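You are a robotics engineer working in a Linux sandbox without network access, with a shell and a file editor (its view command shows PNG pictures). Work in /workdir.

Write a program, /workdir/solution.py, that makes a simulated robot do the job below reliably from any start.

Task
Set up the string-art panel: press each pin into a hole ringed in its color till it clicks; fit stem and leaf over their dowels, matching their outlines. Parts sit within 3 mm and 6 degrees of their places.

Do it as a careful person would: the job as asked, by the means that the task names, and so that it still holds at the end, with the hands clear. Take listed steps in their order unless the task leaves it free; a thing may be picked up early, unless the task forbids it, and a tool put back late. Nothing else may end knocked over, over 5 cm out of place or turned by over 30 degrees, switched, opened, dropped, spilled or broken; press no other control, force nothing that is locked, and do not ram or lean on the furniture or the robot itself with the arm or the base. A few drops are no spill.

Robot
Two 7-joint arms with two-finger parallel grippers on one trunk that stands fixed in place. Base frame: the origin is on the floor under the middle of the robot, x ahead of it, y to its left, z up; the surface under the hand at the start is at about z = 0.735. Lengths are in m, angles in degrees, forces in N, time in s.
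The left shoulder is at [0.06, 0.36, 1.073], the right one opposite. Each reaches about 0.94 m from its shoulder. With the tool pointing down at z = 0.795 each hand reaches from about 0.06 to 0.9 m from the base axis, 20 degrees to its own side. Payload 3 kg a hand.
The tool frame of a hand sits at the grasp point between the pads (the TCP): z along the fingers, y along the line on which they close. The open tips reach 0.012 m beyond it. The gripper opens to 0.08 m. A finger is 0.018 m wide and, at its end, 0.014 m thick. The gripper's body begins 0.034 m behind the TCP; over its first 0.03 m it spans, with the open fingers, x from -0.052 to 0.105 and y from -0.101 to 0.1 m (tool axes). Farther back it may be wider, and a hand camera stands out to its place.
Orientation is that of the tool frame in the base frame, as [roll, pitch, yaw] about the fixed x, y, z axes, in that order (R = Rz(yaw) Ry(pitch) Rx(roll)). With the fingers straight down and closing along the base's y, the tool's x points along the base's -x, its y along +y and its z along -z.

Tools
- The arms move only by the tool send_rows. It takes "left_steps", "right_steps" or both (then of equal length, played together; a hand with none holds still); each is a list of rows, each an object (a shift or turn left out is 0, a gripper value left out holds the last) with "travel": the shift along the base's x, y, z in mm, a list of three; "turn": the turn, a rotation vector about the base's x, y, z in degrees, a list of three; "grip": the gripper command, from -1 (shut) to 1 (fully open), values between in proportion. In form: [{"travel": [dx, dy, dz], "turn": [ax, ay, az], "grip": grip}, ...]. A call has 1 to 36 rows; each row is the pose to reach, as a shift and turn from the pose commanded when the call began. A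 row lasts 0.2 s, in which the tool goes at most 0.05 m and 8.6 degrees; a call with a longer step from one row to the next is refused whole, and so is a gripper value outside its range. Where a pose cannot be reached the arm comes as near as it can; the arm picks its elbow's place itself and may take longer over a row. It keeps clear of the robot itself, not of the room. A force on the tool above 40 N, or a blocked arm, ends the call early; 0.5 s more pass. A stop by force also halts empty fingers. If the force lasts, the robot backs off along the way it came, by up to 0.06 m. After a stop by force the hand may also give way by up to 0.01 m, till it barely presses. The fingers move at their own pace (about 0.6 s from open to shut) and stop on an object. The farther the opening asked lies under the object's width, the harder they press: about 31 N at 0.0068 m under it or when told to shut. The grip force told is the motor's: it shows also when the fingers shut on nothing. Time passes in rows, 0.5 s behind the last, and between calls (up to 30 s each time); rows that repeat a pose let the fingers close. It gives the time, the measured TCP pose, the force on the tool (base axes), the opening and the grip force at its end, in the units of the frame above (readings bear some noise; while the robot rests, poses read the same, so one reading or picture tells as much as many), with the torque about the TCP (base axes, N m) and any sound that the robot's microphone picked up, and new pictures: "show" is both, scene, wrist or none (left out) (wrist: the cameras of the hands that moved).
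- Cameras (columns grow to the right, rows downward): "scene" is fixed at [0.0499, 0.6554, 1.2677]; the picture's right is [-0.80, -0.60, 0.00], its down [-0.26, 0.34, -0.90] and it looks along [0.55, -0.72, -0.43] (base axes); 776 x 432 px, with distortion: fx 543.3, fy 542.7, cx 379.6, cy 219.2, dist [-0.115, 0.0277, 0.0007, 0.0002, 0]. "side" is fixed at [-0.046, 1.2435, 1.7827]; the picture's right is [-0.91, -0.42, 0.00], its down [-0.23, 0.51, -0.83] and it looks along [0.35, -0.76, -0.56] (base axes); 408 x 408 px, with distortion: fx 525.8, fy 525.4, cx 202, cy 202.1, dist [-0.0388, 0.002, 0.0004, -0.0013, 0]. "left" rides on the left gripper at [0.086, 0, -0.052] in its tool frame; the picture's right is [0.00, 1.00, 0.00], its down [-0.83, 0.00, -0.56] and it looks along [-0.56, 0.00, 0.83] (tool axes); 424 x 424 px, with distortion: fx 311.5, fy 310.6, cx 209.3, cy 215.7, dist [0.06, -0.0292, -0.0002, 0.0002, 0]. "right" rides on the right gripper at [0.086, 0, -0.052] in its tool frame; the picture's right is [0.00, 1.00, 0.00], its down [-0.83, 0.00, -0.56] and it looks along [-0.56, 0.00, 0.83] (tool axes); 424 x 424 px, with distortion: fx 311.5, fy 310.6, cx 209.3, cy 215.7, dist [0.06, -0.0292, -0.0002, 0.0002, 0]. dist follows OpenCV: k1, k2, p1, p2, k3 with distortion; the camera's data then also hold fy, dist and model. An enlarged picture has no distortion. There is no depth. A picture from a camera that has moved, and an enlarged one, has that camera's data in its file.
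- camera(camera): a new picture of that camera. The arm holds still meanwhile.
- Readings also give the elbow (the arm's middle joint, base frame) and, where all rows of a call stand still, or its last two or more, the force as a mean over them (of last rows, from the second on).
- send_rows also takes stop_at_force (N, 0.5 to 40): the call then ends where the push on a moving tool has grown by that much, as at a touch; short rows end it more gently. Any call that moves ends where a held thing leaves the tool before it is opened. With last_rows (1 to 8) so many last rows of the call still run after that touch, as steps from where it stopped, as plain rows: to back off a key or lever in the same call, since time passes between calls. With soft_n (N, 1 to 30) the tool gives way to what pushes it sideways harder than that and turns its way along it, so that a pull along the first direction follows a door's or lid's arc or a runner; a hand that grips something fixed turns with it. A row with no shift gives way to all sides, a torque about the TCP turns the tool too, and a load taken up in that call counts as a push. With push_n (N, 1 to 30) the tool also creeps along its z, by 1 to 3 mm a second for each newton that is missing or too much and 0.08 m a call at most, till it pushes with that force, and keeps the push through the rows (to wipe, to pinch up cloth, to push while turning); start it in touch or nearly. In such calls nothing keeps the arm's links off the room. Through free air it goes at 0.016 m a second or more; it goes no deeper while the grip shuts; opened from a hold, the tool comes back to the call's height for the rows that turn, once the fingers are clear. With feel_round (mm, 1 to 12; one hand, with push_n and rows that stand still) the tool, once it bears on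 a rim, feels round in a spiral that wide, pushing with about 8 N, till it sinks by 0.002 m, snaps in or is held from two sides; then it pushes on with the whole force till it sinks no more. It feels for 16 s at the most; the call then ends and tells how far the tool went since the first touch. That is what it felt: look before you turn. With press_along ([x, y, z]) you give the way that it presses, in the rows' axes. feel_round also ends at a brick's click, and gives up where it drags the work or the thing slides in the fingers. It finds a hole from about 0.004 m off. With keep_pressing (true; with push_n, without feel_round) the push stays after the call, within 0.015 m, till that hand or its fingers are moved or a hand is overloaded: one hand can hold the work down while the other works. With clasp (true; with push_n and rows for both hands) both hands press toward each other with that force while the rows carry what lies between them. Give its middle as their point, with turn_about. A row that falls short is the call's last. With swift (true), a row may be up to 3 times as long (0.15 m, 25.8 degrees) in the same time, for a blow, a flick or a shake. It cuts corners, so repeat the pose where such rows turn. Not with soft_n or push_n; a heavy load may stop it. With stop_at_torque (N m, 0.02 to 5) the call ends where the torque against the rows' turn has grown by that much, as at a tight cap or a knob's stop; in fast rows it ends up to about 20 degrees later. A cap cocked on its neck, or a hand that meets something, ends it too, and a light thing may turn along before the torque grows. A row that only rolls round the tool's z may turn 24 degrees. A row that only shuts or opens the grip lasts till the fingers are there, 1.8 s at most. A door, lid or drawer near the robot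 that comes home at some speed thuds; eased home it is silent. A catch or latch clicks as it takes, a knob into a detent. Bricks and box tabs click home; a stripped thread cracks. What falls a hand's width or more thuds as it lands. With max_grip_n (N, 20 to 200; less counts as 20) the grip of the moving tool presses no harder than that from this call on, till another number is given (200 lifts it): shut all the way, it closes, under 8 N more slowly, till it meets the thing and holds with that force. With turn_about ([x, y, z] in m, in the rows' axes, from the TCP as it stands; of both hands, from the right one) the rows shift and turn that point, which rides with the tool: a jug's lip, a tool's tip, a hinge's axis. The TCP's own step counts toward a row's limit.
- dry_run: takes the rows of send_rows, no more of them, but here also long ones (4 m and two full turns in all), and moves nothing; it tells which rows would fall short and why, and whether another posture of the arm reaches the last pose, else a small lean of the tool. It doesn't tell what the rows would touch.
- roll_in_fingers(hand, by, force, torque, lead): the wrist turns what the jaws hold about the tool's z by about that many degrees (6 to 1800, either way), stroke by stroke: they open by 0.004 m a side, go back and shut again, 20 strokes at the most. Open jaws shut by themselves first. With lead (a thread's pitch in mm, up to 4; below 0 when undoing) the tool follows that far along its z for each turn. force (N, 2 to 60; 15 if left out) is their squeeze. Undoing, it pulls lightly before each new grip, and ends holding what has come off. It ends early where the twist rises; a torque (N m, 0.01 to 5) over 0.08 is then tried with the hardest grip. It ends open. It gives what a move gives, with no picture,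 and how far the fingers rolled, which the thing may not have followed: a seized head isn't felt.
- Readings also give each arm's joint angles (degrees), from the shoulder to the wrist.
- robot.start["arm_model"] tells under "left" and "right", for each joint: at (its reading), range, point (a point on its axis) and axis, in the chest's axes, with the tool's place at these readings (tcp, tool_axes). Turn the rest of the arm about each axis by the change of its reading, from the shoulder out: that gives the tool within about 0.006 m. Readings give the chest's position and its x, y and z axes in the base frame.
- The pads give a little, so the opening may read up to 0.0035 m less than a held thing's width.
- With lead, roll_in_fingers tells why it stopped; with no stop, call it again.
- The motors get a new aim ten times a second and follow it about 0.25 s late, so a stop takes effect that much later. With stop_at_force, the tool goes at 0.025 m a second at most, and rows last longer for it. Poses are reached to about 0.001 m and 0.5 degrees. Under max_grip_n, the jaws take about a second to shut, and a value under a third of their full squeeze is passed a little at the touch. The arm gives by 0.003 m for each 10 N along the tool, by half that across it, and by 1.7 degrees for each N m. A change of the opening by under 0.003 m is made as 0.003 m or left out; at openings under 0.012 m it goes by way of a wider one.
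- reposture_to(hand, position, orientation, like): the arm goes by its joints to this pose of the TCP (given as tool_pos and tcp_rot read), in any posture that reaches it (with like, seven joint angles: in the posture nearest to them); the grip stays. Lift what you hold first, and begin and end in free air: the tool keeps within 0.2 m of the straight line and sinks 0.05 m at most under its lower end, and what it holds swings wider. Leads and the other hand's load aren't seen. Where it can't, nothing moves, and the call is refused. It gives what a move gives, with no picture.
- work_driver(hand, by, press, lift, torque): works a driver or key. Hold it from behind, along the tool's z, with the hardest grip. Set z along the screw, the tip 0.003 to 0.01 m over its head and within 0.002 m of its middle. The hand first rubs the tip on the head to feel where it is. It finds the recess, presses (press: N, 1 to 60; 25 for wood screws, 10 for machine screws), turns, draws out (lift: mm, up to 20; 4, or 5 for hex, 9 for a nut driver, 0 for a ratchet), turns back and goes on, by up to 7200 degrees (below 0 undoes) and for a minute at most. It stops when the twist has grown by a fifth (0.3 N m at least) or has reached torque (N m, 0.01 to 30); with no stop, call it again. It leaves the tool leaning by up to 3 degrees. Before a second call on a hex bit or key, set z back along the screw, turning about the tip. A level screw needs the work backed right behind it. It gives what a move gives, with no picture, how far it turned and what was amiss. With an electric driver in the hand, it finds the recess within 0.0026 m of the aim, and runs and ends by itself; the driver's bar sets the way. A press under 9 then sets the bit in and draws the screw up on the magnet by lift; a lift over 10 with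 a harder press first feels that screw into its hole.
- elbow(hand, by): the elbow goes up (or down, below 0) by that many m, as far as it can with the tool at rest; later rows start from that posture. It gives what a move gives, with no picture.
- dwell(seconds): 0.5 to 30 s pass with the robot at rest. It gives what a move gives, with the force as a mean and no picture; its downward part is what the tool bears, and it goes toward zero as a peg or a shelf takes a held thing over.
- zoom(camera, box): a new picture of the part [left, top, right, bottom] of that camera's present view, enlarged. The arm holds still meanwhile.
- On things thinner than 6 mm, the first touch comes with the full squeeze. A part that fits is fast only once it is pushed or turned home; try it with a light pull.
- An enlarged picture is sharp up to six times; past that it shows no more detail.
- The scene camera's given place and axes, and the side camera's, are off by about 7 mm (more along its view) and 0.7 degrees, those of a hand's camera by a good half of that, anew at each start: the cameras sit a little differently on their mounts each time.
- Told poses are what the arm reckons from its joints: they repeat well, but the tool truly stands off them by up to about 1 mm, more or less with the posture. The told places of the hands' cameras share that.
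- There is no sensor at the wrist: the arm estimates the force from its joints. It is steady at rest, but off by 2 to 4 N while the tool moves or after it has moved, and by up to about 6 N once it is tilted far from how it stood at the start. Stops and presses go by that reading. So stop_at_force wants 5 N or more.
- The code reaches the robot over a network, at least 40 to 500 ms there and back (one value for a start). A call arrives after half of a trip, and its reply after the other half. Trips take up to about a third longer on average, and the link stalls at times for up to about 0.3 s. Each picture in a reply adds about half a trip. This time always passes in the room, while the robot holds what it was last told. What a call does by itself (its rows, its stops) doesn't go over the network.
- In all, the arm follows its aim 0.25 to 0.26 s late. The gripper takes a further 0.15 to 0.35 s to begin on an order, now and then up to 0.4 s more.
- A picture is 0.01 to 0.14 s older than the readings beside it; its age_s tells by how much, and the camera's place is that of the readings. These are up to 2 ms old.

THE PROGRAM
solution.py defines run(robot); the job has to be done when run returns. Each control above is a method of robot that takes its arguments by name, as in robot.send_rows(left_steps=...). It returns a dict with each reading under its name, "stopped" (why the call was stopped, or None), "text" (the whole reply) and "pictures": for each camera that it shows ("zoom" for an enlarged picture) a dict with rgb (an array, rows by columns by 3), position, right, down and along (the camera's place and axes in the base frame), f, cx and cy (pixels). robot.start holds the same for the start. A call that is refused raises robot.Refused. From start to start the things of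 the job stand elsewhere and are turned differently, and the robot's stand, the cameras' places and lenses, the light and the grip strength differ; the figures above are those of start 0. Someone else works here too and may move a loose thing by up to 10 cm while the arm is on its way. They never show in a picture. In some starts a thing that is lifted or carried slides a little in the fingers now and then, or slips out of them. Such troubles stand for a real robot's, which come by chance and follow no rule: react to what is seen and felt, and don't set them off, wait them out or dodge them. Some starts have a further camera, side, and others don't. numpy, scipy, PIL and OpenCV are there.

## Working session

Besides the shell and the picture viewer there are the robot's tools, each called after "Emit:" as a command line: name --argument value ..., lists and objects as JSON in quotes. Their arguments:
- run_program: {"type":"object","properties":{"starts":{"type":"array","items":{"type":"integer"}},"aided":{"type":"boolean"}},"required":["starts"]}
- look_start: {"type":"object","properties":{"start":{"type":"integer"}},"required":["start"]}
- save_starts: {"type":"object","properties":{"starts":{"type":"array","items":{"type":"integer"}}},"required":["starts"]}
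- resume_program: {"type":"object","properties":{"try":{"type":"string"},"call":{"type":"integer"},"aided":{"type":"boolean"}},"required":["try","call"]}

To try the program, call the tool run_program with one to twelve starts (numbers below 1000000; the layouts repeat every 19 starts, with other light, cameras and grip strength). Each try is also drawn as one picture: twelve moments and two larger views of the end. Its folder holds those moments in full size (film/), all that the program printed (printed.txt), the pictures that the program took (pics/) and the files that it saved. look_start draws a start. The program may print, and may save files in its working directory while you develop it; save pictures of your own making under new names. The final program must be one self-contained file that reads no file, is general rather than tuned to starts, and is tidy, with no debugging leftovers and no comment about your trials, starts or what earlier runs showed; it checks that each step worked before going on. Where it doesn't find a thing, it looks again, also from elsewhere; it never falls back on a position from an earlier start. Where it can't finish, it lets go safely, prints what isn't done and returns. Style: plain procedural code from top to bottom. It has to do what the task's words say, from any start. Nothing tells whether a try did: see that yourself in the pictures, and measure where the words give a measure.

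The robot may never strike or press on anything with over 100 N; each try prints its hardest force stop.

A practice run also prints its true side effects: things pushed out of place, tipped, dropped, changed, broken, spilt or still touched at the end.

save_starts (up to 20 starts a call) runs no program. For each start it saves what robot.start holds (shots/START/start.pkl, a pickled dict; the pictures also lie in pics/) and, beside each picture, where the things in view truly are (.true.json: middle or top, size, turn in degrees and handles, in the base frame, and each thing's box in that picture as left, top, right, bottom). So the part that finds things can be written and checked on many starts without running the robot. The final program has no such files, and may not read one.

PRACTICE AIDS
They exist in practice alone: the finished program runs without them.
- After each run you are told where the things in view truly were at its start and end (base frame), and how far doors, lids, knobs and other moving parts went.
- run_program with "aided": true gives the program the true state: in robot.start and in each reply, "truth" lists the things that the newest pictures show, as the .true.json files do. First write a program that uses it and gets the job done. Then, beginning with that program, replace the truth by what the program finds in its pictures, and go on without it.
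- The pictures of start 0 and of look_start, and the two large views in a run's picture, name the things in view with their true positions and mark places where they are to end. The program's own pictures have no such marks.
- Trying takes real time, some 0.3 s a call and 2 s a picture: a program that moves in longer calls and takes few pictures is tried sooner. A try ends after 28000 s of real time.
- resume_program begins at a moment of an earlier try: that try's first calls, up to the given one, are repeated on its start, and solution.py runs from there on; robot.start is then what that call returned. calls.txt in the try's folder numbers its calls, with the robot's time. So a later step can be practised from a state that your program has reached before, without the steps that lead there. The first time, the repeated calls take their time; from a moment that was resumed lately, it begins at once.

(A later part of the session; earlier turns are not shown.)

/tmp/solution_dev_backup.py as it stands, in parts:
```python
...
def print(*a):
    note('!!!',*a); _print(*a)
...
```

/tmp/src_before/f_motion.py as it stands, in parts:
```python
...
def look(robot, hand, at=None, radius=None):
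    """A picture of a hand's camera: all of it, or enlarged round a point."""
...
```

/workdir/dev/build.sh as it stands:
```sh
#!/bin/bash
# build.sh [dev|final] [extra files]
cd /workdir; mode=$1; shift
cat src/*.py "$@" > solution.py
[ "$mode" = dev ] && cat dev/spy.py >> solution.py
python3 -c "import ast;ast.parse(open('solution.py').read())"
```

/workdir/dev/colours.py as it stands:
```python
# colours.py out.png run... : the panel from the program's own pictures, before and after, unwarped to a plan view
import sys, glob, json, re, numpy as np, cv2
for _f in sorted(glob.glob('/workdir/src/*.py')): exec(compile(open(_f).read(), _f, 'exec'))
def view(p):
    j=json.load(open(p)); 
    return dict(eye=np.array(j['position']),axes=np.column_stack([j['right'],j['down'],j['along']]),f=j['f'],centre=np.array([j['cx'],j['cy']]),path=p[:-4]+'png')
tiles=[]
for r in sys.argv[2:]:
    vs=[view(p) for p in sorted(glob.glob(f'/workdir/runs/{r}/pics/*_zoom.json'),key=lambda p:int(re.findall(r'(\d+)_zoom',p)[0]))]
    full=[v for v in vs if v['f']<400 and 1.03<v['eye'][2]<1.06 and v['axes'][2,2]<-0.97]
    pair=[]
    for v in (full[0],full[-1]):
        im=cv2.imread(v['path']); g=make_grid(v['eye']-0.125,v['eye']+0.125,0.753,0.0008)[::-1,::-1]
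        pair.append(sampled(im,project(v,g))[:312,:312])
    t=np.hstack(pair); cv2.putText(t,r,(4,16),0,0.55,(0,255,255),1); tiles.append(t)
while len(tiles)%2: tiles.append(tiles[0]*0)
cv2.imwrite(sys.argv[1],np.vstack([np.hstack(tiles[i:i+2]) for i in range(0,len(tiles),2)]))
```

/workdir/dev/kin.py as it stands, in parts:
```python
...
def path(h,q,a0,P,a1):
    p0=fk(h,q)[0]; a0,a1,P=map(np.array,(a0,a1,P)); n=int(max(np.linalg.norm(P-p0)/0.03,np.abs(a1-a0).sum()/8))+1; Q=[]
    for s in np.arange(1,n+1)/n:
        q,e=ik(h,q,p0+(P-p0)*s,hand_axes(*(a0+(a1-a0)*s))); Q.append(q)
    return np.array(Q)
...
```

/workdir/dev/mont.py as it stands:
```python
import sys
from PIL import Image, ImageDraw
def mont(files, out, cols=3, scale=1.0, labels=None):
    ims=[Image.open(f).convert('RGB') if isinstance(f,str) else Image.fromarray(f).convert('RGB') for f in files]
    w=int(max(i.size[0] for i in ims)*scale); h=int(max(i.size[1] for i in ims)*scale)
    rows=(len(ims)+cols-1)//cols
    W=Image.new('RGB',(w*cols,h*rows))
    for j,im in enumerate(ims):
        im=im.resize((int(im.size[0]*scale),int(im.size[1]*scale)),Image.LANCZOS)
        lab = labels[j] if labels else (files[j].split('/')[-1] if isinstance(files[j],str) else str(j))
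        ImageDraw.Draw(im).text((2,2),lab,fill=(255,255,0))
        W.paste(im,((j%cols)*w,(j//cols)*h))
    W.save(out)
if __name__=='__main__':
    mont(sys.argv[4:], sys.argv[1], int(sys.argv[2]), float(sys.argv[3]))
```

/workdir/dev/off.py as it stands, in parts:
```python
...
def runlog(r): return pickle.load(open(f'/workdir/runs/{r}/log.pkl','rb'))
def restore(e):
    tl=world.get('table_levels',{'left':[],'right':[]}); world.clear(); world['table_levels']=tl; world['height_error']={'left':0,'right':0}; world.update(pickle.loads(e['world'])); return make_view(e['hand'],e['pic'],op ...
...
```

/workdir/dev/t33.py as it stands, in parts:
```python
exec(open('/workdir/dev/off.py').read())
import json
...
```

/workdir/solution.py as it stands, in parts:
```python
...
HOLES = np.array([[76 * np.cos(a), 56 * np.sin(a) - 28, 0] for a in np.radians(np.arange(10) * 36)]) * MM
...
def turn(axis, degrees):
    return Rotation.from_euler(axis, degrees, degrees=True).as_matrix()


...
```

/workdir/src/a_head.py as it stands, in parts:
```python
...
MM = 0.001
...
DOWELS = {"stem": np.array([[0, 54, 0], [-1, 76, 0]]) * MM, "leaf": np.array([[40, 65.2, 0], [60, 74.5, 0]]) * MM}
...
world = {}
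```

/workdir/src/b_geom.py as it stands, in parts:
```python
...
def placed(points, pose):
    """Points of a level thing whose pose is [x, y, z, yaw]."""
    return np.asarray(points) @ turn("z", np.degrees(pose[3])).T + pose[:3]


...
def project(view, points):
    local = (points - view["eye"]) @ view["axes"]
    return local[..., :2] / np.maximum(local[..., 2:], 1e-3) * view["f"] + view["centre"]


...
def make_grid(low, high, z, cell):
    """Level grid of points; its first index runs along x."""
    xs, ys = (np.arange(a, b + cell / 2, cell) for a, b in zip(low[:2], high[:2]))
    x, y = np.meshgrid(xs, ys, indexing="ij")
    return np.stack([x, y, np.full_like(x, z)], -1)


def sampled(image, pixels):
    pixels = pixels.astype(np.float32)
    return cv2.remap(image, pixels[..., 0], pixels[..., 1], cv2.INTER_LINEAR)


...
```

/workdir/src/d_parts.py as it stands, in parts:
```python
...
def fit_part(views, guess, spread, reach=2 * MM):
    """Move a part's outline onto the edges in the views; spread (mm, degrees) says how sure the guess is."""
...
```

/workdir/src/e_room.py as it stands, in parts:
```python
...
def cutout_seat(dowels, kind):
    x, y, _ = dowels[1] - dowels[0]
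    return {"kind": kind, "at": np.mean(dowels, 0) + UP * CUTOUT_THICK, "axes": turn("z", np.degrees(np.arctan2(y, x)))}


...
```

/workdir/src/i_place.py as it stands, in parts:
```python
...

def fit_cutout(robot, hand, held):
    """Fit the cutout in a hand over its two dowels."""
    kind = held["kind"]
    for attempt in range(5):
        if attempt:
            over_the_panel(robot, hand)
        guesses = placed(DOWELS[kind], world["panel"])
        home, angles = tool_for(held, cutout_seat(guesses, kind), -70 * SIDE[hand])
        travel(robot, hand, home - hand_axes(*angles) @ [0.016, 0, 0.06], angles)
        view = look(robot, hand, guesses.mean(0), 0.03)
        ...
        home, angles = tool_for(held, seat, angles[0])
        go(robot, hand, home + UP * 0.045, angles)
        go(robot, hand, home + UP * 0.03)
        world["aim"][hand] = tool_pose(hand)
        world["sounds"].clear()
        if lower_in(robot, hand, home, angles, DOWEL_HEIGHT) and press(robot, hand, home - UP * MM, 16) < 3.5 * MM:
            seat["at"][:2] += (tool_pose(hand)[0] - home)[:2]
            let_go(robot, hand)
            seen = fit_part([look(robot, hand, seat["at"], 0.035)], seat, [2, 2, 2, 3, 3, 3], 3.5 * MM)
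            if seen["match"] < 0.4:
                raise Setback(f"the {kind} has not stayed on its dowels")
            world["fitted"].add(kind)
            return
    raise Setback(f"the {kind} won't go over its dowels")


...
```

```bash
cd /workdir && python3 - <<'EOF'
p='src/i_place.py'; s=open(p).read()
a='''            seen = fit_part([look(robot, hand, seat["at"], 0.035)], seat, [2, 2, 2, 3, 3, 3], 3.5 * MM)
            if seen["match"] < 0.4:
'''
b='''            if not shows_cutout(look(robot, hand, seat["at"], 0.035), seat):
'''
assert s.count(a)==1; s=s.replace(a,b)
a='''def fit_cutout(robot, hand, held):
'''
b='''def shows_cutout(view, seat):
    """Whether a view shows a cutout's edges and coloured face at its seat, rather than the bare panel."""
    seen = fit_part([view], seat, [2, 2, 2, 3, 3, 3], 3.5 * MM)
    face = make_grid(seen["at"] - 4 * MM, seen["at"] + 4 * MM, seen["at"][2], MM)
    colour = sampled(view["rgb"], project(view, face)).mean((0, 1))
    return seen["match"] > 0.5 and colour.max() > 1.25 * colour.min()


'''+a
assert s.count(a)==1; open(p,'w').write(s.replace(a,b))
EOF
cat > dev/t34.py <<'EOF'
exec(open('/workdir/dev/off.py').read())
def m(view,seat):
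    seen = fit_part([view], seat, [2, 2, 2, 3, 3, 3], 3.5 * MM)
    face = make_grid(seen["at"] - 4 * MM, seen["at"] + 4 * MM, seen["at"][2], MM)
    c = sampled(view["rgb"], project(view, face)).mean((0, 1))
    return f"{seen['match']:.2f} {c.max()/c.min():.2f} {shows_cutout(view,seat)}"
for r in sorted(os.path.basename(os.path.dirname(p)) for p in glob.glob('/workdir/runs/0[12][01237]_*/log.pkl')):
    out=[]
    try:
      for e in runlog(r):
        if e['who'].endswith('fit_cutout/look') and 'fits' in e:
            v=restore(e); g,_,p=e['fits'][0]; out.append(g['kind']+' '+m(v,g))
        elif e['who'].endswith('fit_cutout/look'):
            v=restore(e); k=world['carried']['kind']; out.append('bare '+m(v,cutout_seat(placed(DOWELS[k],world['panel']),k)))
    except Exception as x: out.append(repr(x))
    if out: print(r,*out,sep=' | ')
EOF
cd dev && OMP_NUM_THREADS=1 python3 t34.py | cut -c1-130
```

```text
010_start13 | KeyError('carried')
011_start19 | bare 0.39 1.22 False | bare 0.40 1.21 False | bare 0.39 1.15 False | bare 0.36 1.15 False | bare 0.41 1.18 False | s
011_start20 | bare 0.39 1.10 False | stem 0.82 2.21 True | bare 0.40 1.15 False | leaf 0.87 2.31 True
011_start26 | bare 0.43 1.13 False | stem 0.89 2.25 True | bare 0.34 1.10 False | bare 0.27 1.10 False | bare 0.27 1.10 False | ba
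017_start30 | bare 0.48 1.18 False | stem 0.88 2.50 True | bare 0.31 1.19 False | leaf 0.92 2.22 True
017_start31 | bare 0.45 1.13 False | stem 0.97 1.98 True | bare 0.26 1.26 False | leaf 0.82 2.28 True
017_start33 | bare 0.40 1.21 False | stem 0.84 2.18 True | bare 0.29 1.26 False | leaf 0.72 1.53 True
020_start21 | bare 0.38 1.19 False | stem 0.88 2.55 True | bare 0.25 1.30 False | leaf 0.77 1.60 True
020_start22 | bare 0.35 1.21 False | stem 0.86 2.51 True
020_start23 | bare 0.42 1.14 False | stem 0.88 2.40 True | bare 0.32 1.22 False | leaf 0.69 1.70 True
020_start25 | bare 0.50 1.27 True | stem 0.95 2.62 True | bare 0.38 1.23 False | leaf 0.88 2.24 True
020_start27 | bare 0.37 1.14 False | stem 0.89 2.08 True | bare 0.34 1.13 False | leaf 0.93 2.16 True
020_start28 | bare 0.48 1.27 False | stem 0.79 2.61 True | bare 0.27 1.34 False | leaf 0.75 1.82 True
020_start34 | bare 0.48 1.10 False | stem 0.79 2.06 True | bare 0.30 1.09 False | leaf 0.93 2.01 True
020_start37 | bare 0.38 1.18 False | stem 0.85 2.20 True | bare 0.33 1.17 False | leaf 0.91 2.00 True
021_start22 | bare 0.42 1.21 False | stem 0.85 2.52 True | bare 0.31 1.20 False | leaf 0.93 2.30 True
021_start24 | bare 0.32 1.12 False | stem 0.82 2.27 True | bare 0.33 1.11 False | leaf 0.93 2.17 True
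021_start28 | bare 0.34 1.30 False | stem 0.80 2.44 True | bare 0.36 1.28 False | leaf 0.95 2.44 True
021_start32 | bare 0.42 1.24 False | stem 0.75 2.45 True | bare 0.36 1.18 False | leaf 0.94 2.41 True
021_start35 | bare 0.49 1.21 False | stem 0.86 2.11 True | bare 0.33 1.20 False | leaf 0.93 2.07 True
021_start36 | bare 0.36 1.17 False | stem 0.90 2.21 True | bare 0.27 1.26 False | leaf 0.78 1.49 True
021_start41 | bare 0.41 1.19 False | stem 0.90 2.52 True | bare 0.30 1.18 False | leaf 0.87 2.35 True
021_start47 | bare 0.42 1.08 False | stem 0.84 2.04 True | bare 0.34 1.10 False | leaf 0.94 2.10 True
023_start107 | bare 0.57 1.11 False | stem 0.98 1.92 True | bare 0.23 1.22 False | leaf 0.81 2.16 True
```

```bash
cd /workdir && python3 - <<'EOF'
p='src/i_place.py'; s=open(p).read()
a='''    return seen["match"] > 0.5 and colour.max() > 1.25 * colour.min()
'''
b='''    return seen["match"] * colour.max() > 0.85 * colour.min()
'''
assert s.count(a)==1; open(p,'w').write(s.replace(a,b))
EOF
dev/build.sh final && cp solution.py dev/final_v2.py && python3 - <<'EOF'
import ast,re
src=open('/workdir/solution.py').read(); t=ast.parse(src)
names=[n.name for n in t.body if isinstance(n,(ast.FunctionDef,ast.ClassDef))]
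for n in t.body:
    if isinstance(n,ast.Assign):
        names+=[x.id for tg in n.targets for x in ast.walk(tg) if isinstance(x,ast.Name)]
print('unused:',[n for n in names if len(re.findall(r'\b'+n+r'\b',src))<2])
print('long:',[i for i,l in enumerate(src.split('\n')) if len(l)>120], 'open(' in src, 'truth' in src, repr(src[-30:]))
EOF
diff dev/final_v1.py solution.py
```

```text
unused: []
long: [] False False ' else "The panel is set up.")\n'
1513a1514,1521
> def shows_cutout(view, seat):
>     """Whether a view shows a cutout's edges and coloured face at its seat, rather than the bare panel."""
>     seen = fit_part([view], seat, [2, 2, 2, 3, 3, 3], 3.5 * MM)
>     face = make_grid(seen["at"] - 4 * MM, seen["at"] + 4 * MM, seen["at"][2], MM)
>     colour = sampled(view["rgb"], project(view, face)).mean((0, 1))
>     return seen["match"] * colour.max() > 0.85 * colour.min()
> 
> 
1534a1543
>             seat["at"][:2] += (tool_pose(hand)[0] - home)[:2]
1536,1537c1545
<             seen = fit_part([look(robot, hand, seat["at"], 0.035)], seat, [1, 1, 3, 3, 3, 3])
<             if seen["match"] < 0.4:
---
>             if not shows_cutout(look(robot, hand, seat["at"], 0.035), seat):
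```

Emit:
run_program --starts '[110,111,112,113,114,115,116,117,118,126]'

```text
start 110: the program ran to its end; ended at 1128 s after 625 calls; force stops 0; side effects: none; picture: runs/024_start110/film.png
truly, at the start (base frame, m): string-art panel middle [0.454, -0.106, 0.749], turned -87.0 degrees; stem cutout middle [0.486, -0.325, 0.741], turned 119.0 degrees; leaf cutout middle [0.636, -0.241, 0.741], turned 3.0 degrees; string pin middle [0.65, 0.072, 0.741], turned 57.0 degrees; string pin middle [0.621, 0.143, 0.741], turned 126.0 degrees; string pin middle [0.623, -0.02, 0.741], turned -90.0 degrees; string pin middle [0.353, 0.04, 0.741], turned -135.0 degrees; string pin middle [0.653, 0.116, 0.741], turned -93.0 degrees; string pin middle [0.576, 0.113, 0.759], turned 161.0 degrees; string pin middle [0.679, 0.16, 0.741], turned -176.0 degrees; string pin middle [0.645, -0.11, 0.741], turned -12.0 degrees; string pin middle [0.666, -0.16, 0.741], turned -35.0 degrees; string pin middle [0.484, 0.155, 0.741], turned -124.0 degrees; kit box right front ear middle [0.611, 0.341, 0.736], turned to -0.0 degrees (shut 90.0, open 0.0); leaflet middle [0.787, 0.47, 0.868], turned -90.0 degrees; kit box front wall middle [0.508, 0.34, 0.736], turned to -0.0 degrees (shut 90.0, open 0.0)
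truly, at the end (base frame, m): string-art panel middle [0.456, -0.109, 0.749], turned -86.0 degrees; stem cutout middle [0.523, -0.104, 0.759], turned -86.0 degrees; leaf cutout middle [0.529, -0.154, 0.759], turned -61.0 degrees; string pin middle [0.456, -0.047, 0.758], turned 39.0 degrees; string pin middle [0.479, -0.084, 0.758], turned -138.0 degrees; string pin middle [0.483, -0.131, 0.758], turned -158.0 degrees; string pin middle [0.399, -0.175, 0.758], turned -134.0 degrees; string pin middle [0.376, -0.138, 0.758], turned -122.0 degrees; string pin middle [0.465, -0.17, 0.758], turned 150.0 degrees; string pin middle [0.391, -0.052, 0.757], turned -151.0 degrees; string pin middle [0.373, -0.091, 0.758], turned -117.0 degrees; string pin middle [0.433, -0.187, 0.758], turned 39.0 degrees; string pin middle [0.423, -0.035, 0.758], turned -142.0 degrees; kit box middle [0.508, 0.443, 0.736], turned 0.0 degrees; kit box left side middle [0.405, 0.443, 0.736], turned to -0.0 degrees (shut 90.0, open 0.0); kit box front wall middle [0.508, 0.34, 0.736], turned to -0.0 degrees (shut 90.0, open 0.0)
truly, parts that move: kit box right front ear turns from 90 (shut) to 0 (open) degrees: -0 at the start, -0 to -0 on the way, -0 at the end; kit box front wall turns from 90 (shut) to 0 (open) degrees: -0 at the start, -0 to -0 on the way, -0 at the end; kit box left side turns from 90 (shut) to 0 (open) degrees: -0 at the start, -0 to -0 on the way, -0 at the end; kit box left front ear turns from 90 (shut) to 0 (open) degrees: -0 at the start, -0 to -0 on the way, -0 at the end
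The panel is set up.

start 111: the program ran to its end; ended at 1202 s after 702 calls; force stops 0; side effects: none; picture: runs/024_start111/film.png
truly, at the start (base frame, m): string-art panel middle [0.568, -0.09, 0.749], turned -90.0 degrees; stem cutout middle [0.492, -0.256, 0.741], turned 119.0 degrees; leaf cutout middle [0.467, -0.346, 0.741], turned -105.0 degrees; string pin middle [0.587, 0.146, 0.741], turned -65.0 degrees; string pin middle [0.39, -0.215, 0.741], turned -51.0 degrees; string pin middle [0.387, -0.005, 0.741], turned 158.0 degrees; string pin middle [0.422, -0.074, 0.741], turned -51.0 degrees; string pin middle [0.726, -0.092, 0.741], turned 175.0 degrees; string pin middle [0.396, -0.136, 0.741], turned 169.0 degrees; string pin middle [0.735, -0.158, 0.741], turned 101.0 degrees; string pin middle [0.694, 0.072, 0.741], turned -76.0 degrees; string pin middle [0.617, -0.324, 0.741], turned -64.0 degrees; string pin middle [0.411, 0.109, 0.741], turned -154.0 degrees; floss pack middle [0.553, 0.202, 0.743], turned 7.0 degrees; nail tin middle [0.458, 0.2, 0.743], turned -6.0 degrees; kit box inner wall middle [0.558, 0.281, 0.736], turned to -0.0 degrees (shut 90.0, open 0.0)
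truly, at the end (base frame, m): string-art panel middle [0.573, -0.091, 0.749], turned -87.0 degrees; stem cutout middle [0.639, -0.088, 0.759], turned -87.0 degrees; leaf cutout middle [0.645, -0.138, 0.759], turned -62.0 degrees; string pin middle [0.575, -0.029, 0.758], turned 38.0 degrees; string pin middle [0.49, -0.072, 0.757], turned 31.0 degrees; string pin middle [0.493, -0.119, 0.758], turned -148.0 degrees; string pin middle [0.541, -0.017, 0.758], turned 41.0 degrees; string pin middle [0.599, -0.113, 0.758], turned -153.0 degrees; string pin middle [0.581, -0.152, 0.758], turned -72.0 degrees; string pin middle [0.509, -0.033, 0.757], turned 39.0 degrees; string pin middle [0.515, -0.156, 0.758], turned 41.0 degrees; string pin middle [0.549, -0.168, 0.758], turned -128.0 degrees; string pin middle [0.597, -0.066, 0.758], turned -128.0 degrees; kit box left side middle [0.455, 0.443, 0.736], turned to -0.0 degrees (shut 90.0, open 0.0); kit box left front ear middle [0.455, 0.341, 0.736], turned to -0.0 degrees (shut 90.0, open 0.0); kit box middle [0.558, 0.443, 0.736], turned 0.0 degrees
truly, parts that move: kit box inner wall turns from 90 (shut) to 0 (open) degrees: -0 at the start, -0 to -0 on the way, -0 at the end; kit box left side turns from 90 (shut) to 0 (open) degrees: -0 at the start, -0 to -0 on the way, -0 at the end; kit box left front ear turns from 90 (shut) to 0 (open) degrees: -0 at the start, -0 to -0 on the way, -0 at the end
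Setback: the white part has slipped out of the fingers
Setback: the white part has slipped out of the fingers
Setback: the orange part has slipped out of the fingers
Setback: the orange part has slipped out of the fingers
Setback: the orange part has slipped out of the fingers
The panel is set up.

start 112: the program ran to its end; ended at 1200 s after 636 calls; force stops 0; side effects: none; picture: runs/024_start112/film.png
truly, at the start (base frame, m): string-art panel middle [0.668, -0.09, 0.749], turned -90.0 degrees; stem cutout middle [0.586, -0.395, 0.741], turned -1.0 degrees; leaf cutout middle [0.753, -0.275, 0.741], turned 178.0 degrees; string pin middle [0.514, -0.016, 0.741], turned 123.0 degrees; string pin middle [0.82, 0.048, 0.741], turned -7.0 degrees; string pin middle [0.641, -0.245, 0.741], turned 31.0 degrees; string pin middle [0.652, 0.033, 0.741], turned -55.0 degrees; string pin middle [0.493, -0.206, 0.741], turned 126.0 degrees; string pin middle [0.5, 0.07, 0.741], turned -92.0 degrees; string pin middle [0.809, -0.024, 0.741], turned -141.0 degrees; string pin middle [0.779, 0.134, 0.741], turned -118.0 degrees; string pin middle [0.556, -0.233, 0.741], turned -160.0 degrees; string pin middle [0.512, 0.024, 0.741], turned -67.0 degrees; nail tin middle [0.558, 0.2, 0.743], turned -6.0 degrees; floss pack middle [0.653, 0.202, 0.743], turned 7.0 degrees; kit box left front ear middle [0.555, 0.341, 0.736], turned to -0.0 degrees (shut 90.0, open 0.0)
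truly, at the end (base frame, m): string-art panel middle [0.672, -0.089, 0.749], turned -91.0 degrees; stem cutout middle [0.74, -0.09, 0.759], turned -91.0 degrees; leaf cutout middle [0.742, -0.14, 0.759], turned -66.0 degrees; string pin middle [0.697, -0.113, 0.758], turned 61.0 degrees; string pin middle [0.591, -0.064, 0.758], turned 37.0 degrees; string pin middle [0.678, -0.028, 0.757], turned 51.0 degrees; string pin middle [0.645, -0.013, 0.758], turned 45.0 degrees; string pin middle [0.643, -0.165, 0.758], turned 60.0 degrees; string pin middle [0.676, -0.15, 0.757], turned -145.0 degrees; string pin middle [0.591, -0.111, 0.758], turned -119.0 degrees; string pin middle [0.698, -0.066, 0.758], turned -146.0 degrees; string pin middle [0.612, -0.027, 0.758], turned 44.0 degrees; string pin middle [0.611, -0.15, 0.758], turned 38.0 degrees; kit box left side middle [0.555, 0.443, 0.736], turned to -0.0 degrees (shut 90.0, open 0.0); kit box left front ear middle [0.555, 0.341, 0.736], turned to -0.0 degrees (shut 90.0, open 0.0); kit box middle [0.658, 0.443, 0.736], turned 0.0 degrees
truly, parts that move: kit box left front ear turns from 90 (shut) to 0 (open) degrees: -0 at the start, -0 to -0 on the way, -0 at the end; kit box left side turns from 90 (shut) to 0 (open) degrees: -0 at the start, -0 to -0 on the way, -0 at the end
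The panel is set up.

start 113: the program ran to its end; ended at 1366 s after 672 calls; force stops 0; side effects: none; picture: runs/024_start113/film.png
truly, at the start (base frame, m): string-art panel middle [0.677, -0.174, 0.749], turned -93.0 degrees; stem cutout middle [0.494, -0.254, 0.741], turned 23.0 degrees; leaf cutout middle [0.687, -0.416, 0.741], turned -2.0 degrees; string pin middle [0.5, -0.01, 0.741], turned -125.0 degrees; string pin middle [0.76, 0.007, 0.741], turned -58.0 degrees; string pin middle [0.535, 0.104, 0.741], turned -5.0 degrees; string pin middle [0.501, 0.048, 0.741], turned -175.0 degrees; string pin middle [0.681, 0.105, 0.741], turned -3.0 degrees; string pin middle [0.814, 0.03, 0.741], turned 166.0 degrees; string pin middle [0.82, 0.099, 0.741], turned 119.0 degrees; string pin middle [0.786, 0.088, 0.741], turned 109.0 degrees; string pin middle [0.814, -0.021, 0.741], turned -107.0 degrees; string pin middle [0.518, -0.101, 0.741], turned 150.0 degrees; kit box wall top middle [0.658, 0.26, 0.736], turned to -0.0 degrees (shut 90.0, open 0.0); kit box inner wall middle [0.658, 0.231, 0.736], turned to -0.0 degrees (shut 90.0, open 0.0); kit box front wall middle [0.658, 0.29, 0.736], turned to -0.0 degrees (shut 90.0, open 0.0)
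truly, at the end (base frame, m): string-art panel middle [0.681, -0.174, 0.749], turned -93.0 degrees; stem cutout middle [0.748, -0.177, 0.759], turned -93.0 degrees; leaf cutout middle [0.749, -0.227, 0.759], turned 112.0 degrees; string pin middle [0.649, -0.248, 0.758], turned -148.0 degrees; string pin middle [0.601, -0.146, 0.758], turned -118.0 degrees; string pin middle [0.705, -0.198, 0.758], turned 56.0 degrees; string pin middle [0.683, -0.235, 0.757], turned -133.0 degrees; string pin middle [0.689, -0.113, 0.757], turned 13.0 degrees; string pin middle [0.657, -0.096, 0.758], turned -119.0 degrees; string pin middle [0.623, -0.109, 0.758], turned 58.0 degrees; string pin middle [0.708, -0.152, 0.758], turned 50.0 degrees; string pin middle [0.599, -0.193, 0.758], turned -119.0 degrees; string pin middle [0.617, -0.232, 0.758], turned 61.0 degrees; kit box left side middle [0.555, 0.393, 0.736], turned to -0.0 degrees (shut 90.0, open 0.0); kit box left back ear middle [0.555, 0.496, 0.736], turned to 0.0 degrees (shut 90.0, open 0.0); kit box left front ear middle [0.555, 0.291, 0.736], turned to -0.0 degrees (shut 90.0, open 0.0)
truly, parts that move: kit box wall top turns from 90 (shut) to 0 (open) degrees: -0 at the start, -0 to -0 on the way, -0 at the end; kit box inner wall turns from 90 (shut) to 0 (open) degrees: -0 at the start, -0 to -0 on the way, -0 at the end; kit box front wall turns from 90 (shut) to 0 (open) degrees: -0 at the start, -0 to -0 on the way, -0 at the end; kit box left side turns from 90 (shut) to 0 (open) degrees: -0 at the start, -0 to -0 on the way, -0 at the end; kit box left back ear turns from 90 (shut) to 0 (open) degrees: 0 at the start, 0 to 0 on the way, 0 at the end; kit box left front ear turns from 90 (shut) to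 0 (open) degrees: -0 at the start, -0 to -0 on the way, -0 at the end
The panel is set up.

start 114: the program ran to its end; ended at 1097 s after 600 calls; force stops 0; side effects: none; picture: runs/024_start114/film.png
truly, at the start (base frame, m): string-art panel middle [0.568, -0.09, 0.749], turned -90.0 degrees; stem cutout middle [0.516, -0.284, 0.741], turned 75.0 degrees; leaf cutout middle [0.705, -0.32, 0.741], turned 12.0 degrees; string pin middle [0.375, 0.014, 0.741], turned 87.0 degrees; string pin middle [0.44, 0.006, 0.741], turned -77.0 degrees; string pin middle [0.417, 0.141, 0.741], turned -123.0 degrees; string pin middle [0.705, 0.035, 0.741], turned 90.0 degrees; string pin middle [0.698, -0.228, 0.741], turned 127.0 degrees; string pin middle [0.398, 0.061, 0.741], turned 176.0 degrees; string pin middle [0.47, 0.148, 0.741], turned -163.0 degrees; string pin middle [0.418, -0.082, 0.741], turned -122.0 degrees; string pin middle [0.736, 0.02, 0.741], turned 137.0 degrees; string pin middle [0.397, -0.206, 0.741], turned 163.0 degrees; floss pack middle [0.553, 0.202, 0.743], turned 7.0 degrees; pin holder middle [0.548, 0.09, 0.745], turned -90.0 degrees; pumpkin plaque middle [0.654, 0.201, 0.743], turned -10.0 degrees
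truly, at the end (base frame, m): string-art panel middle [0.572, -0.091, 0.749], turned -91.0 degrees; stem cutout middle [0.639, -0.091, 0.759], turned -90.0 degrees; leaf cutout middle [0.642, -0.142, 0.759], turned 114.0 degrees; string pin middle [0.491, -0.113, 0.758], turned 60.0 degrees; string pin middle [0.545, -0.014, 0.758], turned 33.0 degrees; string pin middle [0.544, -0.166, 0.758], turned -154.0 degrees; string pin middle [0.491, -0.066, 0.757], turned 62.0 degrees; string pin middle [0.597, -0.114, 0.757], turned -148.0 degrees; string pin middle [0.577, -0.152, 0.758], turned -142.0 degrees; string pin middle [0.512, -0.029, 0.758], turned 40.0 degrees; string pin middle [0.511, -0.152, 0.757], turned -152.0 degrees; string pin middle [0.578, -0.029, 0.758], turned 61.0 degrees; string pin middle [0.598, -0.067, 0.758], turned 60.0 degrees; kit box left side middle [0.455, 0.443, 0.736], turned to -0.0 degrees (shut 90.0, open 0.0); kit box left front ear middle [0.455, 0.341, 0.736], turned to -0.0 degrees (shut 90.0, open 0.0); kit box middle [0.558, 0.443, 0.736], turned 0.0 degrees
truly, parts that move: kit box left front ear turns from 90 (shut) to 0 (open) degrees: -0 at the start, -0 to -0 on the way, -0 at the end; kit box front wall turns from 90 (shut) to 0 (open) degrees: -0 at the start, -0 to -0 on the way, -0 at the end; kit box inner wall turns from 90 (shut) to 0 (open) degrees: -0 at the start, -0 to -0 on the way, -0 at the end; kit box left side turns from 90 (shut) to 0 (open) degrees: -0 at the start, -0 to -0 on the way, -0 at the end
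The panel is set up.

start 115: the program ran to its end; ended at 901 s after 524 calls; force stops 0; side effects: none; picture: runs/024_start115/film.png
truly, at the start (base frame, m): string-art panel middle [0.509, -0.081, 0.749], turned -93.0 degrees; stem cutout middle [0.346, -0.195, 0.741], turned 136.0 degrees; leaf cutout middle [0.542, -0.272, 0.741], turned -55.0 degrees; string pin middle [0.348, 0.107, 0.741], turned -165.0 degrees; string pin middle [0.363, 0.011, 0.741], turned -166.0 degrees; string pin middle [0.636, 0.088, 0.741], turned 143.0 degrees; string pin middle [0.335, 0.212, 0.741], turned -83.0 degrees; string pin middle [0.673, 0.184, 0.741], turned 32.0 degrees; string pin middle [0.637, -0.262, 0.741], turned 7.0 degrees; string pin middle [0.458, 0.114, 0.759], turned -111.0 degrees; string pin middle [0.375, 0.156, 0.741], turned 179.0 degrees; string pin middle [0.313, 0.045, 0.741], turned 146.0 degrees; string pin middle [0.647, -0.061, 0.741], turned -43.0 degrees; kit box front wall middle [0.508, 0.34, 0.736], turned to -0.0 degrees (shut 90.0, open 0.0); kit box wall top middle [0.508, 0.31, 0.736], turned to -0.0 degrees (shut 90.0, open 0.0); kit box right front ear middle [0.611, 0.341, 0.736], turned to -0.0 degrees (shut 90.0, open 0.0)
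truly, at the end (base frame, m): string-art panel middle [0.511, -0.08, 0.749], turned -92.0 degrees; stem cutout middle [0.577, -0.083, 0.759], turned -93.0 degrees; leaf cutout middle [0.578, -0.133, 0.759], turned 113.0 degrees; string pin middle [0.518, -0.019, 0.758], turned 62.0 degrees; string pin middle [0.447, -0.139, 0.758], turned -141.0 degrees; string pin middle [0.428, -0.1, 0.758], turned 61.0 degrees; string pin middle [0.537, -0.058, 0.758], turned -141.0 degrees; string pin middle [0.452, -0.016, 0.757], turned 25.0 degrees; string pin middle [0.486, -0.003, 0.758], turned 39.0 degrees; string pin middle [0.479, -0.155, 0.758], turned -118.0 degrees; string pin middle [0.513, -0.142, 0.758], turned 61.0 degrees; string pin middle [0.535, -0.105, 0.758], turned 61.0 degrees; string pin middle [0.43, -0.053, 0.758], turned -119.0 degrees; kit box middle [0.508, 0.443, 0.736], turned 0.0 degrees; kit box left side middle [0.405, 0.443, 0.736], turned to -0.0 degrees (shut 90.0, open 0.0); kit box front wall middle [0.508, 0.34, 0.736], turned to -0.0 degrees (shut 90.0, open 0.0)
truly, parts that move: kit box front wall turns from 90 (shut) to 0 (open) degrees: -0 at the start, -0 to -0 on the way, -0 at the end; kit box wall top turns from 90 (shut) to 0 (open) degrees: -0 at the start, -0 to -0 on the way, -0 at the end; kit box right front ear turns from 90 (shut) to 0 (open) degrees: -0 at the start, -0 to -0 on the way, -0 at the end; kit box left side turns from 90 (shut) to 0 (open) degrees: -0 at the start, -0 to -0 on the way, -0 at the end; kit box left front ear turns from 90 (shut) to 0 (open) degrees: -0 at the start, -0 to -0 on the way, -0 at the end; kit box inner wall turns from 90 (shut) to 0 (open) degrees: -0 at the start, -0 to -0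 on the way, -0 at the end
The panel is set up.

start 116: the program ran to its end; ended at 1159 s after 578 calls; force stops 0; side effects: none; picture: runs/024_start116/film.png
truly, at the start (base frame, m): string-art panel middle [0.618, -0.14, 0.749], turned -90.0 degrees; stem cutout middle [0.513, -0.291, 0.741], turned -116.0 degrees; leaf cutout middle [0.714, -0.345, 0.741], turned -10.0 degrees; string pin middle [0.746, 0.014, 0.741], turned 41.0 degrees; string pin middle [0.471, -0.122, 0.741], turned -131.0 degrees; string pin middle [0.47, 0.08, 0.741], turned -67.0 degrees; string pin middle [0.44, 0.151, 0.741], turned 80.0 degrees; string pin middle [0.454, -0.038, 0.741], turned -67.0 degrees; string pin middle [0.686, 0.094, 0.741], turned -109.0 degrees; string pin middle [0.452, 0.014, 0.741], turned -151.0 degrees; string pin middle [0.733, 0.072, 0.741], turned 104.0 degrees; string pin middle [0.758, -0.166, 0.741], turned -84.0 degrees; string pin middle [0.449, -0.244, 0.741], turned -129.0 degrees; floss pack middle [0.603, 0.152, 0.743], turned 7.0 degrees; kit box inner wall middle [0.608, 0.231, 0.736], turned to -0.0 degrees (shut 90.0, open 0.0); nail tin middle [0.508, 0.15, 0.743], turned -6.0 degrees
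truly, at the end (base frame, m): string-art panel middle [0.618, -0.141, 0.749], turned -90.0 degrees; stem cutout middle [0.684, -0.141, 0.759], turned -90.0 degrees; leaf cutout middle [0.687, -0.192, 0.759], turned 115.0 degrees; string pin middle [0.623, -0.08, 0.758], turned 60.0 degrees; string pin middle [0.556, -0.203, 0.758], turned -116.0 degrees; string pin middle [0.536, -0.164, 0.758], turned 36.0 degrees; string pin middle [0.622, -0.203, 0.758], turned 63.0 degrees; string pin middle [0.643, -0.165, 0.758], turned 38.0 degrees; string pin middle [0.536, -0.117, 0.758], turned -107.0 degrees; string pin middle [0.589, -0.217, 0.758], turned -141.0 degrees; string pin middle [0.59, -0.065, 0.758], turned 61.0 degrees; string pin middle [0.557, -0.08, 0.758], turned -138.0 degrees; string pin middle [0.643, -0.118, 0.758], turned -122.0 degrees; kit box left side middle [0.505, 0.393, 0.736], turned to -0.0 degrees (shut 90.0, open 0.0); kit box left back ear middle [0.505, 0.496, 0.736], turned to 0.0 degrees (shut 90.0, open 0.0); kit box left front ear middle [0.505, 0.291, 0.736], turned to -0.0 degrees (shut 90.0, open 0.0)
truly, parts that move: kit box inner wall turns from 90 (shut) to 0 (open) degrees: -0 at the start, -0 to -0 on the way, -0 at the end; kit box left side turns from 90 (shut) to 0 (open) degrees: -0 at the start, -0 to -0 on the way, -0 at the end; kit box left front ear turns from 90 (shut) to 0 (open) degrees: -0 at the start, -0 to -0 on the way, -0 at the end; kit box left back ear turns from 90 (shut) to 0 (open) degrees: 0 at the start, 0 to 0 on the way, 0 at the end
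The panel is set up.

start 117: the program ran to its end; ended at 1433 s after 686 calls; force stops 0; side effects: none; picture: runs/024_start117/film.png
truly, at the start (base frame, m): string-art panel middle [0.562, -0.224, 0.749], turned -89.0 degrees; stem cutout middle [0.55, -0.427, 0.741], turned 46.0 degrees; leaf cutout middle [0.707, -0.074, 0.741], turned 81.0 degrees; string pin middle [0.752, 0.026, 0.741], turned -137.0 degrees; string pin middle [0.702, -0.167, 0.741], turned 147.0 degrees; string pin middle [0.394, -0.295, 0.741], turned -107.0 degrees; string pin middle [0.691, 0.002, 0.741], turned -57.0 degrees; string pin middle [0.405, -0.239, 0.741], turned 111.0 degrees; string pin middle [0.381, 0.082, 0.741], turned -158.0 degrees; string pin middle [0.401, -0.111, 0.741], turned -170.0 degrees; string pin middle [0.4, -0.023, 0.741], turned -59.0 degrees; string pin middle [0.536, 0.056, 0.741], turned -102.0 degrees; string pin middle [0.666, -0.051, 0.741], turned 7.0 degrees; floss pack middle [0.553, 0.102, 0.743], turned 7.0 degrees; pumpkin plaque middle [0.654, 0.101, 0.743], turned -10.0 degrees; kit box inner wall middle [0.558, 0.181, 0.736], turned to -0.0 degrees (shut 90.0, open 0.0)
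truly, at the end (base frame, m): string-art panel middle [0.565, -0.225, 0.749], turned -89.0 degrees; stem cutout middle [0.632, -0.223, 0.759], turned -89.0 degrees; leaf cutout middle [0.637, -0.274, 0.759], turned 117.0 degrees; string pin middle [0.569, -0.164, 0.758], turned -110.0 degrees; string pin middle [0.506, -0.288, 0.758], turned 88.0 degrees; string pin middle [0.591, -0.248, 0.758], turned -118.0 degrees; string pin middle [0.59, -0.201, 0.758], turned -119.0 degrees; string pin middle [0.539, -0.302, 0.758], turned 63.0 degrees; string pin middle [0.483, -0.204, 0.758], turned 61.0 degrees; string pin middle [0.485, -0.251, 0.757], turned 56.0 degrees; string pin middle [0.572, -0.287, 0.758], turned 39.0 degrees; string pin middle [0.503, -0.165, 0.758], turned -162.0 degrees; string pin middle [0.535, -0.15, 0.758], turned -23.0 degrees; kit box left back ear middle [0.455, 0.446, 0.736], turned to 0.0 degrees (shut 90.0, open 0.0); kit box left side middle [0.455, 0.343, 0.736], turned to -0.0 degrees (shut 90.0, open 0.0); kit box back wall middle [0.558, 0.447, 0.736], turned to -0.0 degrees (shut 90.0, open 0.0)
truly, parts that move: kit box inner wall turns from 90 (shut) to 0 (open) degrees: -0 at the start, -0 to -0 on the way, -0 at the end; kit box left back ear turns from 90 (shut) to 0 (open) degrees: 0 at the start, 0 to 0 on the way, 0 at the end; kit box left side turns from 90 (shut) to 0 (open) degrees: -0 at the start, -0 to -0 on the way, -0 at the end; kit box back wall turns from 90 (shut) to 0 (open) degrees: -0 at the start, -0 to -0 on the way, -0 at the end; kit box left front ear turns from 90 (shut) to 0 (open) degrees: -0 at the start, -0 to -0 on the way, -0 at the end; kit box wall top turns from 90 (shut) to 0 (open)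 degrees: -0 at the start, -0 to -0 on the way, -0 at the end; kit box right front ear turns from 90 (shut) to 0 (open) degrees: -0 at the start, -0 to -0 on the way, -0 at the end
Setback: the white part has slipped out of the fingers
Setback: the white part has slipped out of the fingers
Setback: the stem part doesn't show under the hand
Setback: the leaf part has slipped out of the fingers
The panel is set up.

start 118: the program ran to its end; ended at 1021 s after 638 calls; force stops 0; side effects: none; picture: runs/024_start118/film.png
truly, at the start (base frame, m): string-art panel middle [0.568, -0.09, 0.749], turned -90.0 degrees; stem cutout middle [0.412, -0.092, 0.741], turned -53.0 degrees; leaf cutout middle [0.665, -0.29, 0.741], turned 157.0 degrees; string pin middle [0.598, 0.037, 0.741], turned -48.0 degrees; string pin middle [0.691, 0.128, 0.741], turned 106.0 degrees; string pin middle [0.415, -0.16, 0.741], turned -135.0 degrees; string pin middle [0.395, 0.085, 0.741], turned 54.0 degrees; string pin middle [0.718, -0.006, 0.741], turned -63.0 degrees; string pin middle [0.394, 0.034, 0.741], turned -153.0 degrees; string pin middle [0.532, 0.16, 0.742], turned 31.0 degrees; string pin middle [0.399, 0.151, 0.741], turned -147.0 degrees; string pin middle [0.711, 0.046, 0.741], turned 39.0 degrees; string pin middle [0.716, -0.116, 0.741], turned -131.0 degrees; floss pack middle [0.553, 0.202, 0.743], turned 7.0 degrees; kit box inner wall middle [0.558, 0.281, 0.736], turned to -0.0 degrees (shut 90.0, open 0.0); pumpkin plaque middle [0.654, 0.201, 0.743], turned -10.0 degrees
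truly, at the end (base frame, m): string-art panel middle [0.573, -0.089, 0.749], turned -90.0 degrees; stem cutout middle [0.64, -0.088, 0.759], turned -90.0 degrees; leaf cutout middle [0.644, -0.139, 0.759], turned -64.0 degrees; string pin middle [0.492, -0.113, 0.758], turned 40.0 degrees; string pin middle [0.544, -0.013, 0.758], turned 13.0 degrees; string pin middle [0.545, -0.165, 0.758], turned -153.0 degrees; string pin middle [0.512, -0.151, 0.758], turned 46.0 degrees; string pin middle [0.598, -0.112, 0.759], turned 30.0 degrees; string pin middle [0.598, -0.065, 0.758], turned -126.0 degrees; string pin middle [0.511, -0.028, 0.758], turned 29.0 degrees; string pin middle [0.578, -0.15, 0.758], turned -145.0 degrees; string pin middle [0.577, -0.027, 0.758], turned 39.0 degrees; string pin middle [0.491, -0.066, 0.758], turned -113.0 degrees; kit box left side middle [0.455, 0.443, 0.736], turned to -0.0 degrees (shut 90.0, open 0.0); kit box left front ear middle [0.455, 0.341, 0.736], turned to -0.0 degrees (shut 90.0, open 0.0); kit box middle [0.558, 0.443, 0.736], turned 0.0 degrees
truly, parts that move: kit box inner wall turns from 90 (shut) to 0 (open) degrees: -0 at the start, -0 to -0 on the way, -0 at the end; kit box left side turns from 90 (shut) to 0 (open) degrees: -0 at the start, -0 to -0 on the way, -0 at the end; kit box left front ear turns from 90 (shut) to 0 (open) degrees: -0 at the start, -0 to -0 on the way, -0 at the end
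The panel is set up.

start 126: the program ran to its end; ended at 988 s after 586 calls; force stops 0; side effects: none; picture: runs/024_start126/film.png
truly, at the start (base frame, m): string-art panel middle [0.567, -0.178, 0.749], turned -1.0 degrees; stem cutout middle [0.375, -0.404, 0.741], turned -177.0 degrees; leaf cutout middle [0.535, -0.376, 0.741], turned -22.0 degrees; string pin middle [0.331, -0.066, 0.741], turned -110.0 degrees; string pin middle [0.448, -0.334, 0.741], turned 145.0 degrees; string pin middle [0.425, -0.265, 0.741], turned -136.0 degrees; string pin middle [0.36, -0.214, 0.741], turned -88.0 degrees; string pin middle [0.346, -0.133, 0.741], turned 80.0 degrees; string pin middle [0.417, -0.143, 0.741], turned -72.0 degrees; string pin middle [0.389, -0.279, 0.741], turned 147.0 degrees; string pin middle [0.677, -0.019, 0.741], turned -29.0 degrees; string pin middle [0.364, 0.006, 0.741], turned -162.0 degrees; string pin middle [0.413, -0.075, 0.741], turned -140.0 degrees; pin holder middle [0.498, -0.01, 0.745], turned -90.0 degrees; pumpkin plaque middle [0.604, 0.101, 0.743], turned -10.0 degrees; floss pack middle [0.503, 0.102, 0.743], turned 7.0 degrees
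truly, at the end (base frame, m): string-art panel middle [0.565, -0.18, 0.749], turned -2.0 degrees; stem cutout middle [0.566, -0.114, 0.759], turned -2.0 degrees; leaf cutout middle [0.617, -0.113, 0.759], turned 23.0 degrees; string pin middle [0.585, -0.263, 0.758], turned -141.0 degrees; string pin middle [0.488, -0.206, 0.758], turned 54.0 degrees; string pin middle [0.589, -0.156, 0.758], turned -144.0 degrees; string pin middle [0.542, -0.154, 0.758], turned -150.0 degrees; string pin middle [0.501, -0.239, 0.758], turned 60.0 degrees; string pin middle [0.538, -0.261, 0.758], turned 40.0 degrees; string pin middle [0.639, -0.211, 0.758], turned 49.0 degrees; string pin middle [0.626, -0.178, 0.758], turned -119.0 degrees; string pin middle [0.503, -0.173, 0.758], turned 59.0 degrees; string pin middle [0.624, -0.244, 0.758], turned -73.0 degrees; kit box back wall middle [0.508, 0.447, 0.736], turned to -0.0 degrees (shut 90.0, open 0.0); kit box left back ear middle [0.405, 0.446, 0.736], turned to 0.0 degrees (shut 90.0, open 0.0); kit box middle [0.508, 0.343, 0.736], turned 0.0 degrees
truly, parts that move: kit box back wall turns from 90 (shut) to 0 (open) degrees: -0 at the start, -0 to -0 on the way, -0 at the end; kit box left back ear turns from 90 (shut) to 0 (open) degrees: 0 at the start, 0 to 0 on the way, 0 at the end; kit box inner wall turns from 90 (shut) to 0 (open) degrees: -0 at the start, -0 to -0 on the way, -0 at the end; kit box wall top turns from 90 (shut) to 0 (open) degrees: -0 at the start, -0 to -0 on the way, -0 at the end; kit box front wall turns from 90 (shut) to 0 (open) degrees: -0 at the start, -0 to -0 on the way, -0 at the end; kit box right front ear turns from 90 (shut) to 0 (open) degrees: -0 at the start, -0 to -0 on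 the way, -0 at the end
Setback: the orange part has slipped out of the fingers
Setback: the white part has slipped out of the fingers
The panel is set up.
```

```bash
cd /workdir && cmp solution.py dev/final_v2.py && python3 dev/colours.py /tmp/col.png $(cd runs; ls -d 024_*) && python3 - <<'EOF'
import glob,re,numpy as np
from PIL import Image, ImageDraw
exec(open('/workdir/solution.py').read())
W=300; im=Image.new('RGB',(W*5,W*2))
for i,r in enumerate(sorted(glob.glob('/workdir/runs/024_*'))):
    p=max(glob.glob(r+'/pics/*_zoom.png'),key=lambda p:int(re.findall(r'(\d+)_zoom',p)[0]))
    t=Image.open(p).convert('RGB').resize((W,W)); ImageDraw.Draw(t).text((4,4),r[-8:],fill=(0,0,255)); im.paste(t,(i%5*W,i//5*W))
im.save('/tmp/leaf.png')
E={110:((456,-109,-86),(523,-104,-86),(529,-154,-61),"456 -47 479 -84 483 -131 399 -175 376 -138 465 -170 391 -52 373 -91 433 -187 423 -35"),
111:((573,-91,-87),(639,-88,-87),(645,-138,-62),"575 -29 490 -72 493 -119 541 -17 599 -113 581 -152 509 -33 515 -156 549 -168 597 -66"),
112:((672,-89,-91),(740,-90,-91),(742,-140,-66),"697 -113 591 -64 678 -28 645 -13 643 -165 676 -150 591 -111 698 -66 612 -27 611 -150"),
113:((681,-174,-93),(748,-177,-93),(749,-227,112),"649 -248 601 -146 705 -198 683 -235 689 -113 657 -96 623 -109 708 -152 599 -193 617 -232"),
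114:((572,-91,-91),(639,-91,-90),(642,-142,114),"491 -113 545 -14 544 -166 491 -66 597 -114 577 -152 512 -29 511 -152 578 -29 598 -67"),
115:((511,-80,-92),(577,-83,-93),(578,-133,113),"518 -19 447 -139 428 -100 537 -58 452 -16 486 -3 479 -155 513 -142 535 -105 430 -53"),
116:((618,-141,-90),(684,-141,-90),(687,-192,115),"623 -80 556 -203 536 -164 622 -203 643 -165 536 -117 589 -217 590 -65 557 -80 643 -118"),
117:((565,-225,-89),(632,-223,-89),(637,-274,117),"569 -164 506 -288 591 -248 590 -201 539 -302 483 -204 485 -251 572 -287 503 -165 535 -150"),
118:((573,-89,-90),(640,-88,-90),(644,-139,-64),"492 -113 544 -13 545 -165 512 -151 598 -112 598 -65 511 -28 578 -150 577 -27 491 -66"),
126:((565,-180,-2),(566,-114,-2),(617,-113,23),"585 -263 488 -206 589 -156 542 -154 501 -239 538 -261 639 -211 626 -178 503 -173 624 -244")}
for s,(p,st,lf,pins) in E.items():
    R=turn('z',p[2])[:2,:2]; loc=lambda q:(np.array(q,float)[...,:2]-p[:2])@R
    P=loc(np.array(pins.split(),float).reshape(-1,2)); D=np.linalg.norm(P[:,None]-HOLES[:,:2]*1000,axis=2)
    print(s,'holes',len(set(D.argmin(1))),'worst pin %.1f'%D.min(1).max(),'stem',loc(st).round(1),st[2]-p[2],'leaf',loc(lf).round(1),(lf[2]-p[2]-25+90)%180-90)
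EOF
```

```text
110 holes 10 worst pin 0.7 stem [-0.3 67.2] 0 leaf [50.  69.7] 0
111 holes 10 worst pin 0.7 stem [ 0.5 66.1] 0 leaf [50.7 69.4] 0
112 holes 10 worst pin 1.1 stem [-0.2 68. ] 0 leaf [49.8 70.9] 0
113 holes 10 worst pin 0.8 stem [-0.5 67.1] 0 leaf [49.4 70.7] 0
114 holes 10 worst pin 1.4 stem [-1.2 67. ] 1 leaf [49.8 70.9] 0
115 holes 10 worst pin 1.4 stem [ 0.7 66.1] -1 leaf [50.6 68.8] 0
116 holes 10 worst pin 1.2 stem [ 0. 66.] 0 leaf [51. 69.] 0
117 holes 10 worst pin 1.4 stem [-0.8 67. ] 0 leaf [50.2 71.1] 1
118 holes 10 worst pin 1.2 stem [-1. 67.] 0 leaf [50. 71.] 1
126 holes 10 worst pin 1.2 stem [-1.3 66. ] 0 leaf [49.6 68.8] 0
```

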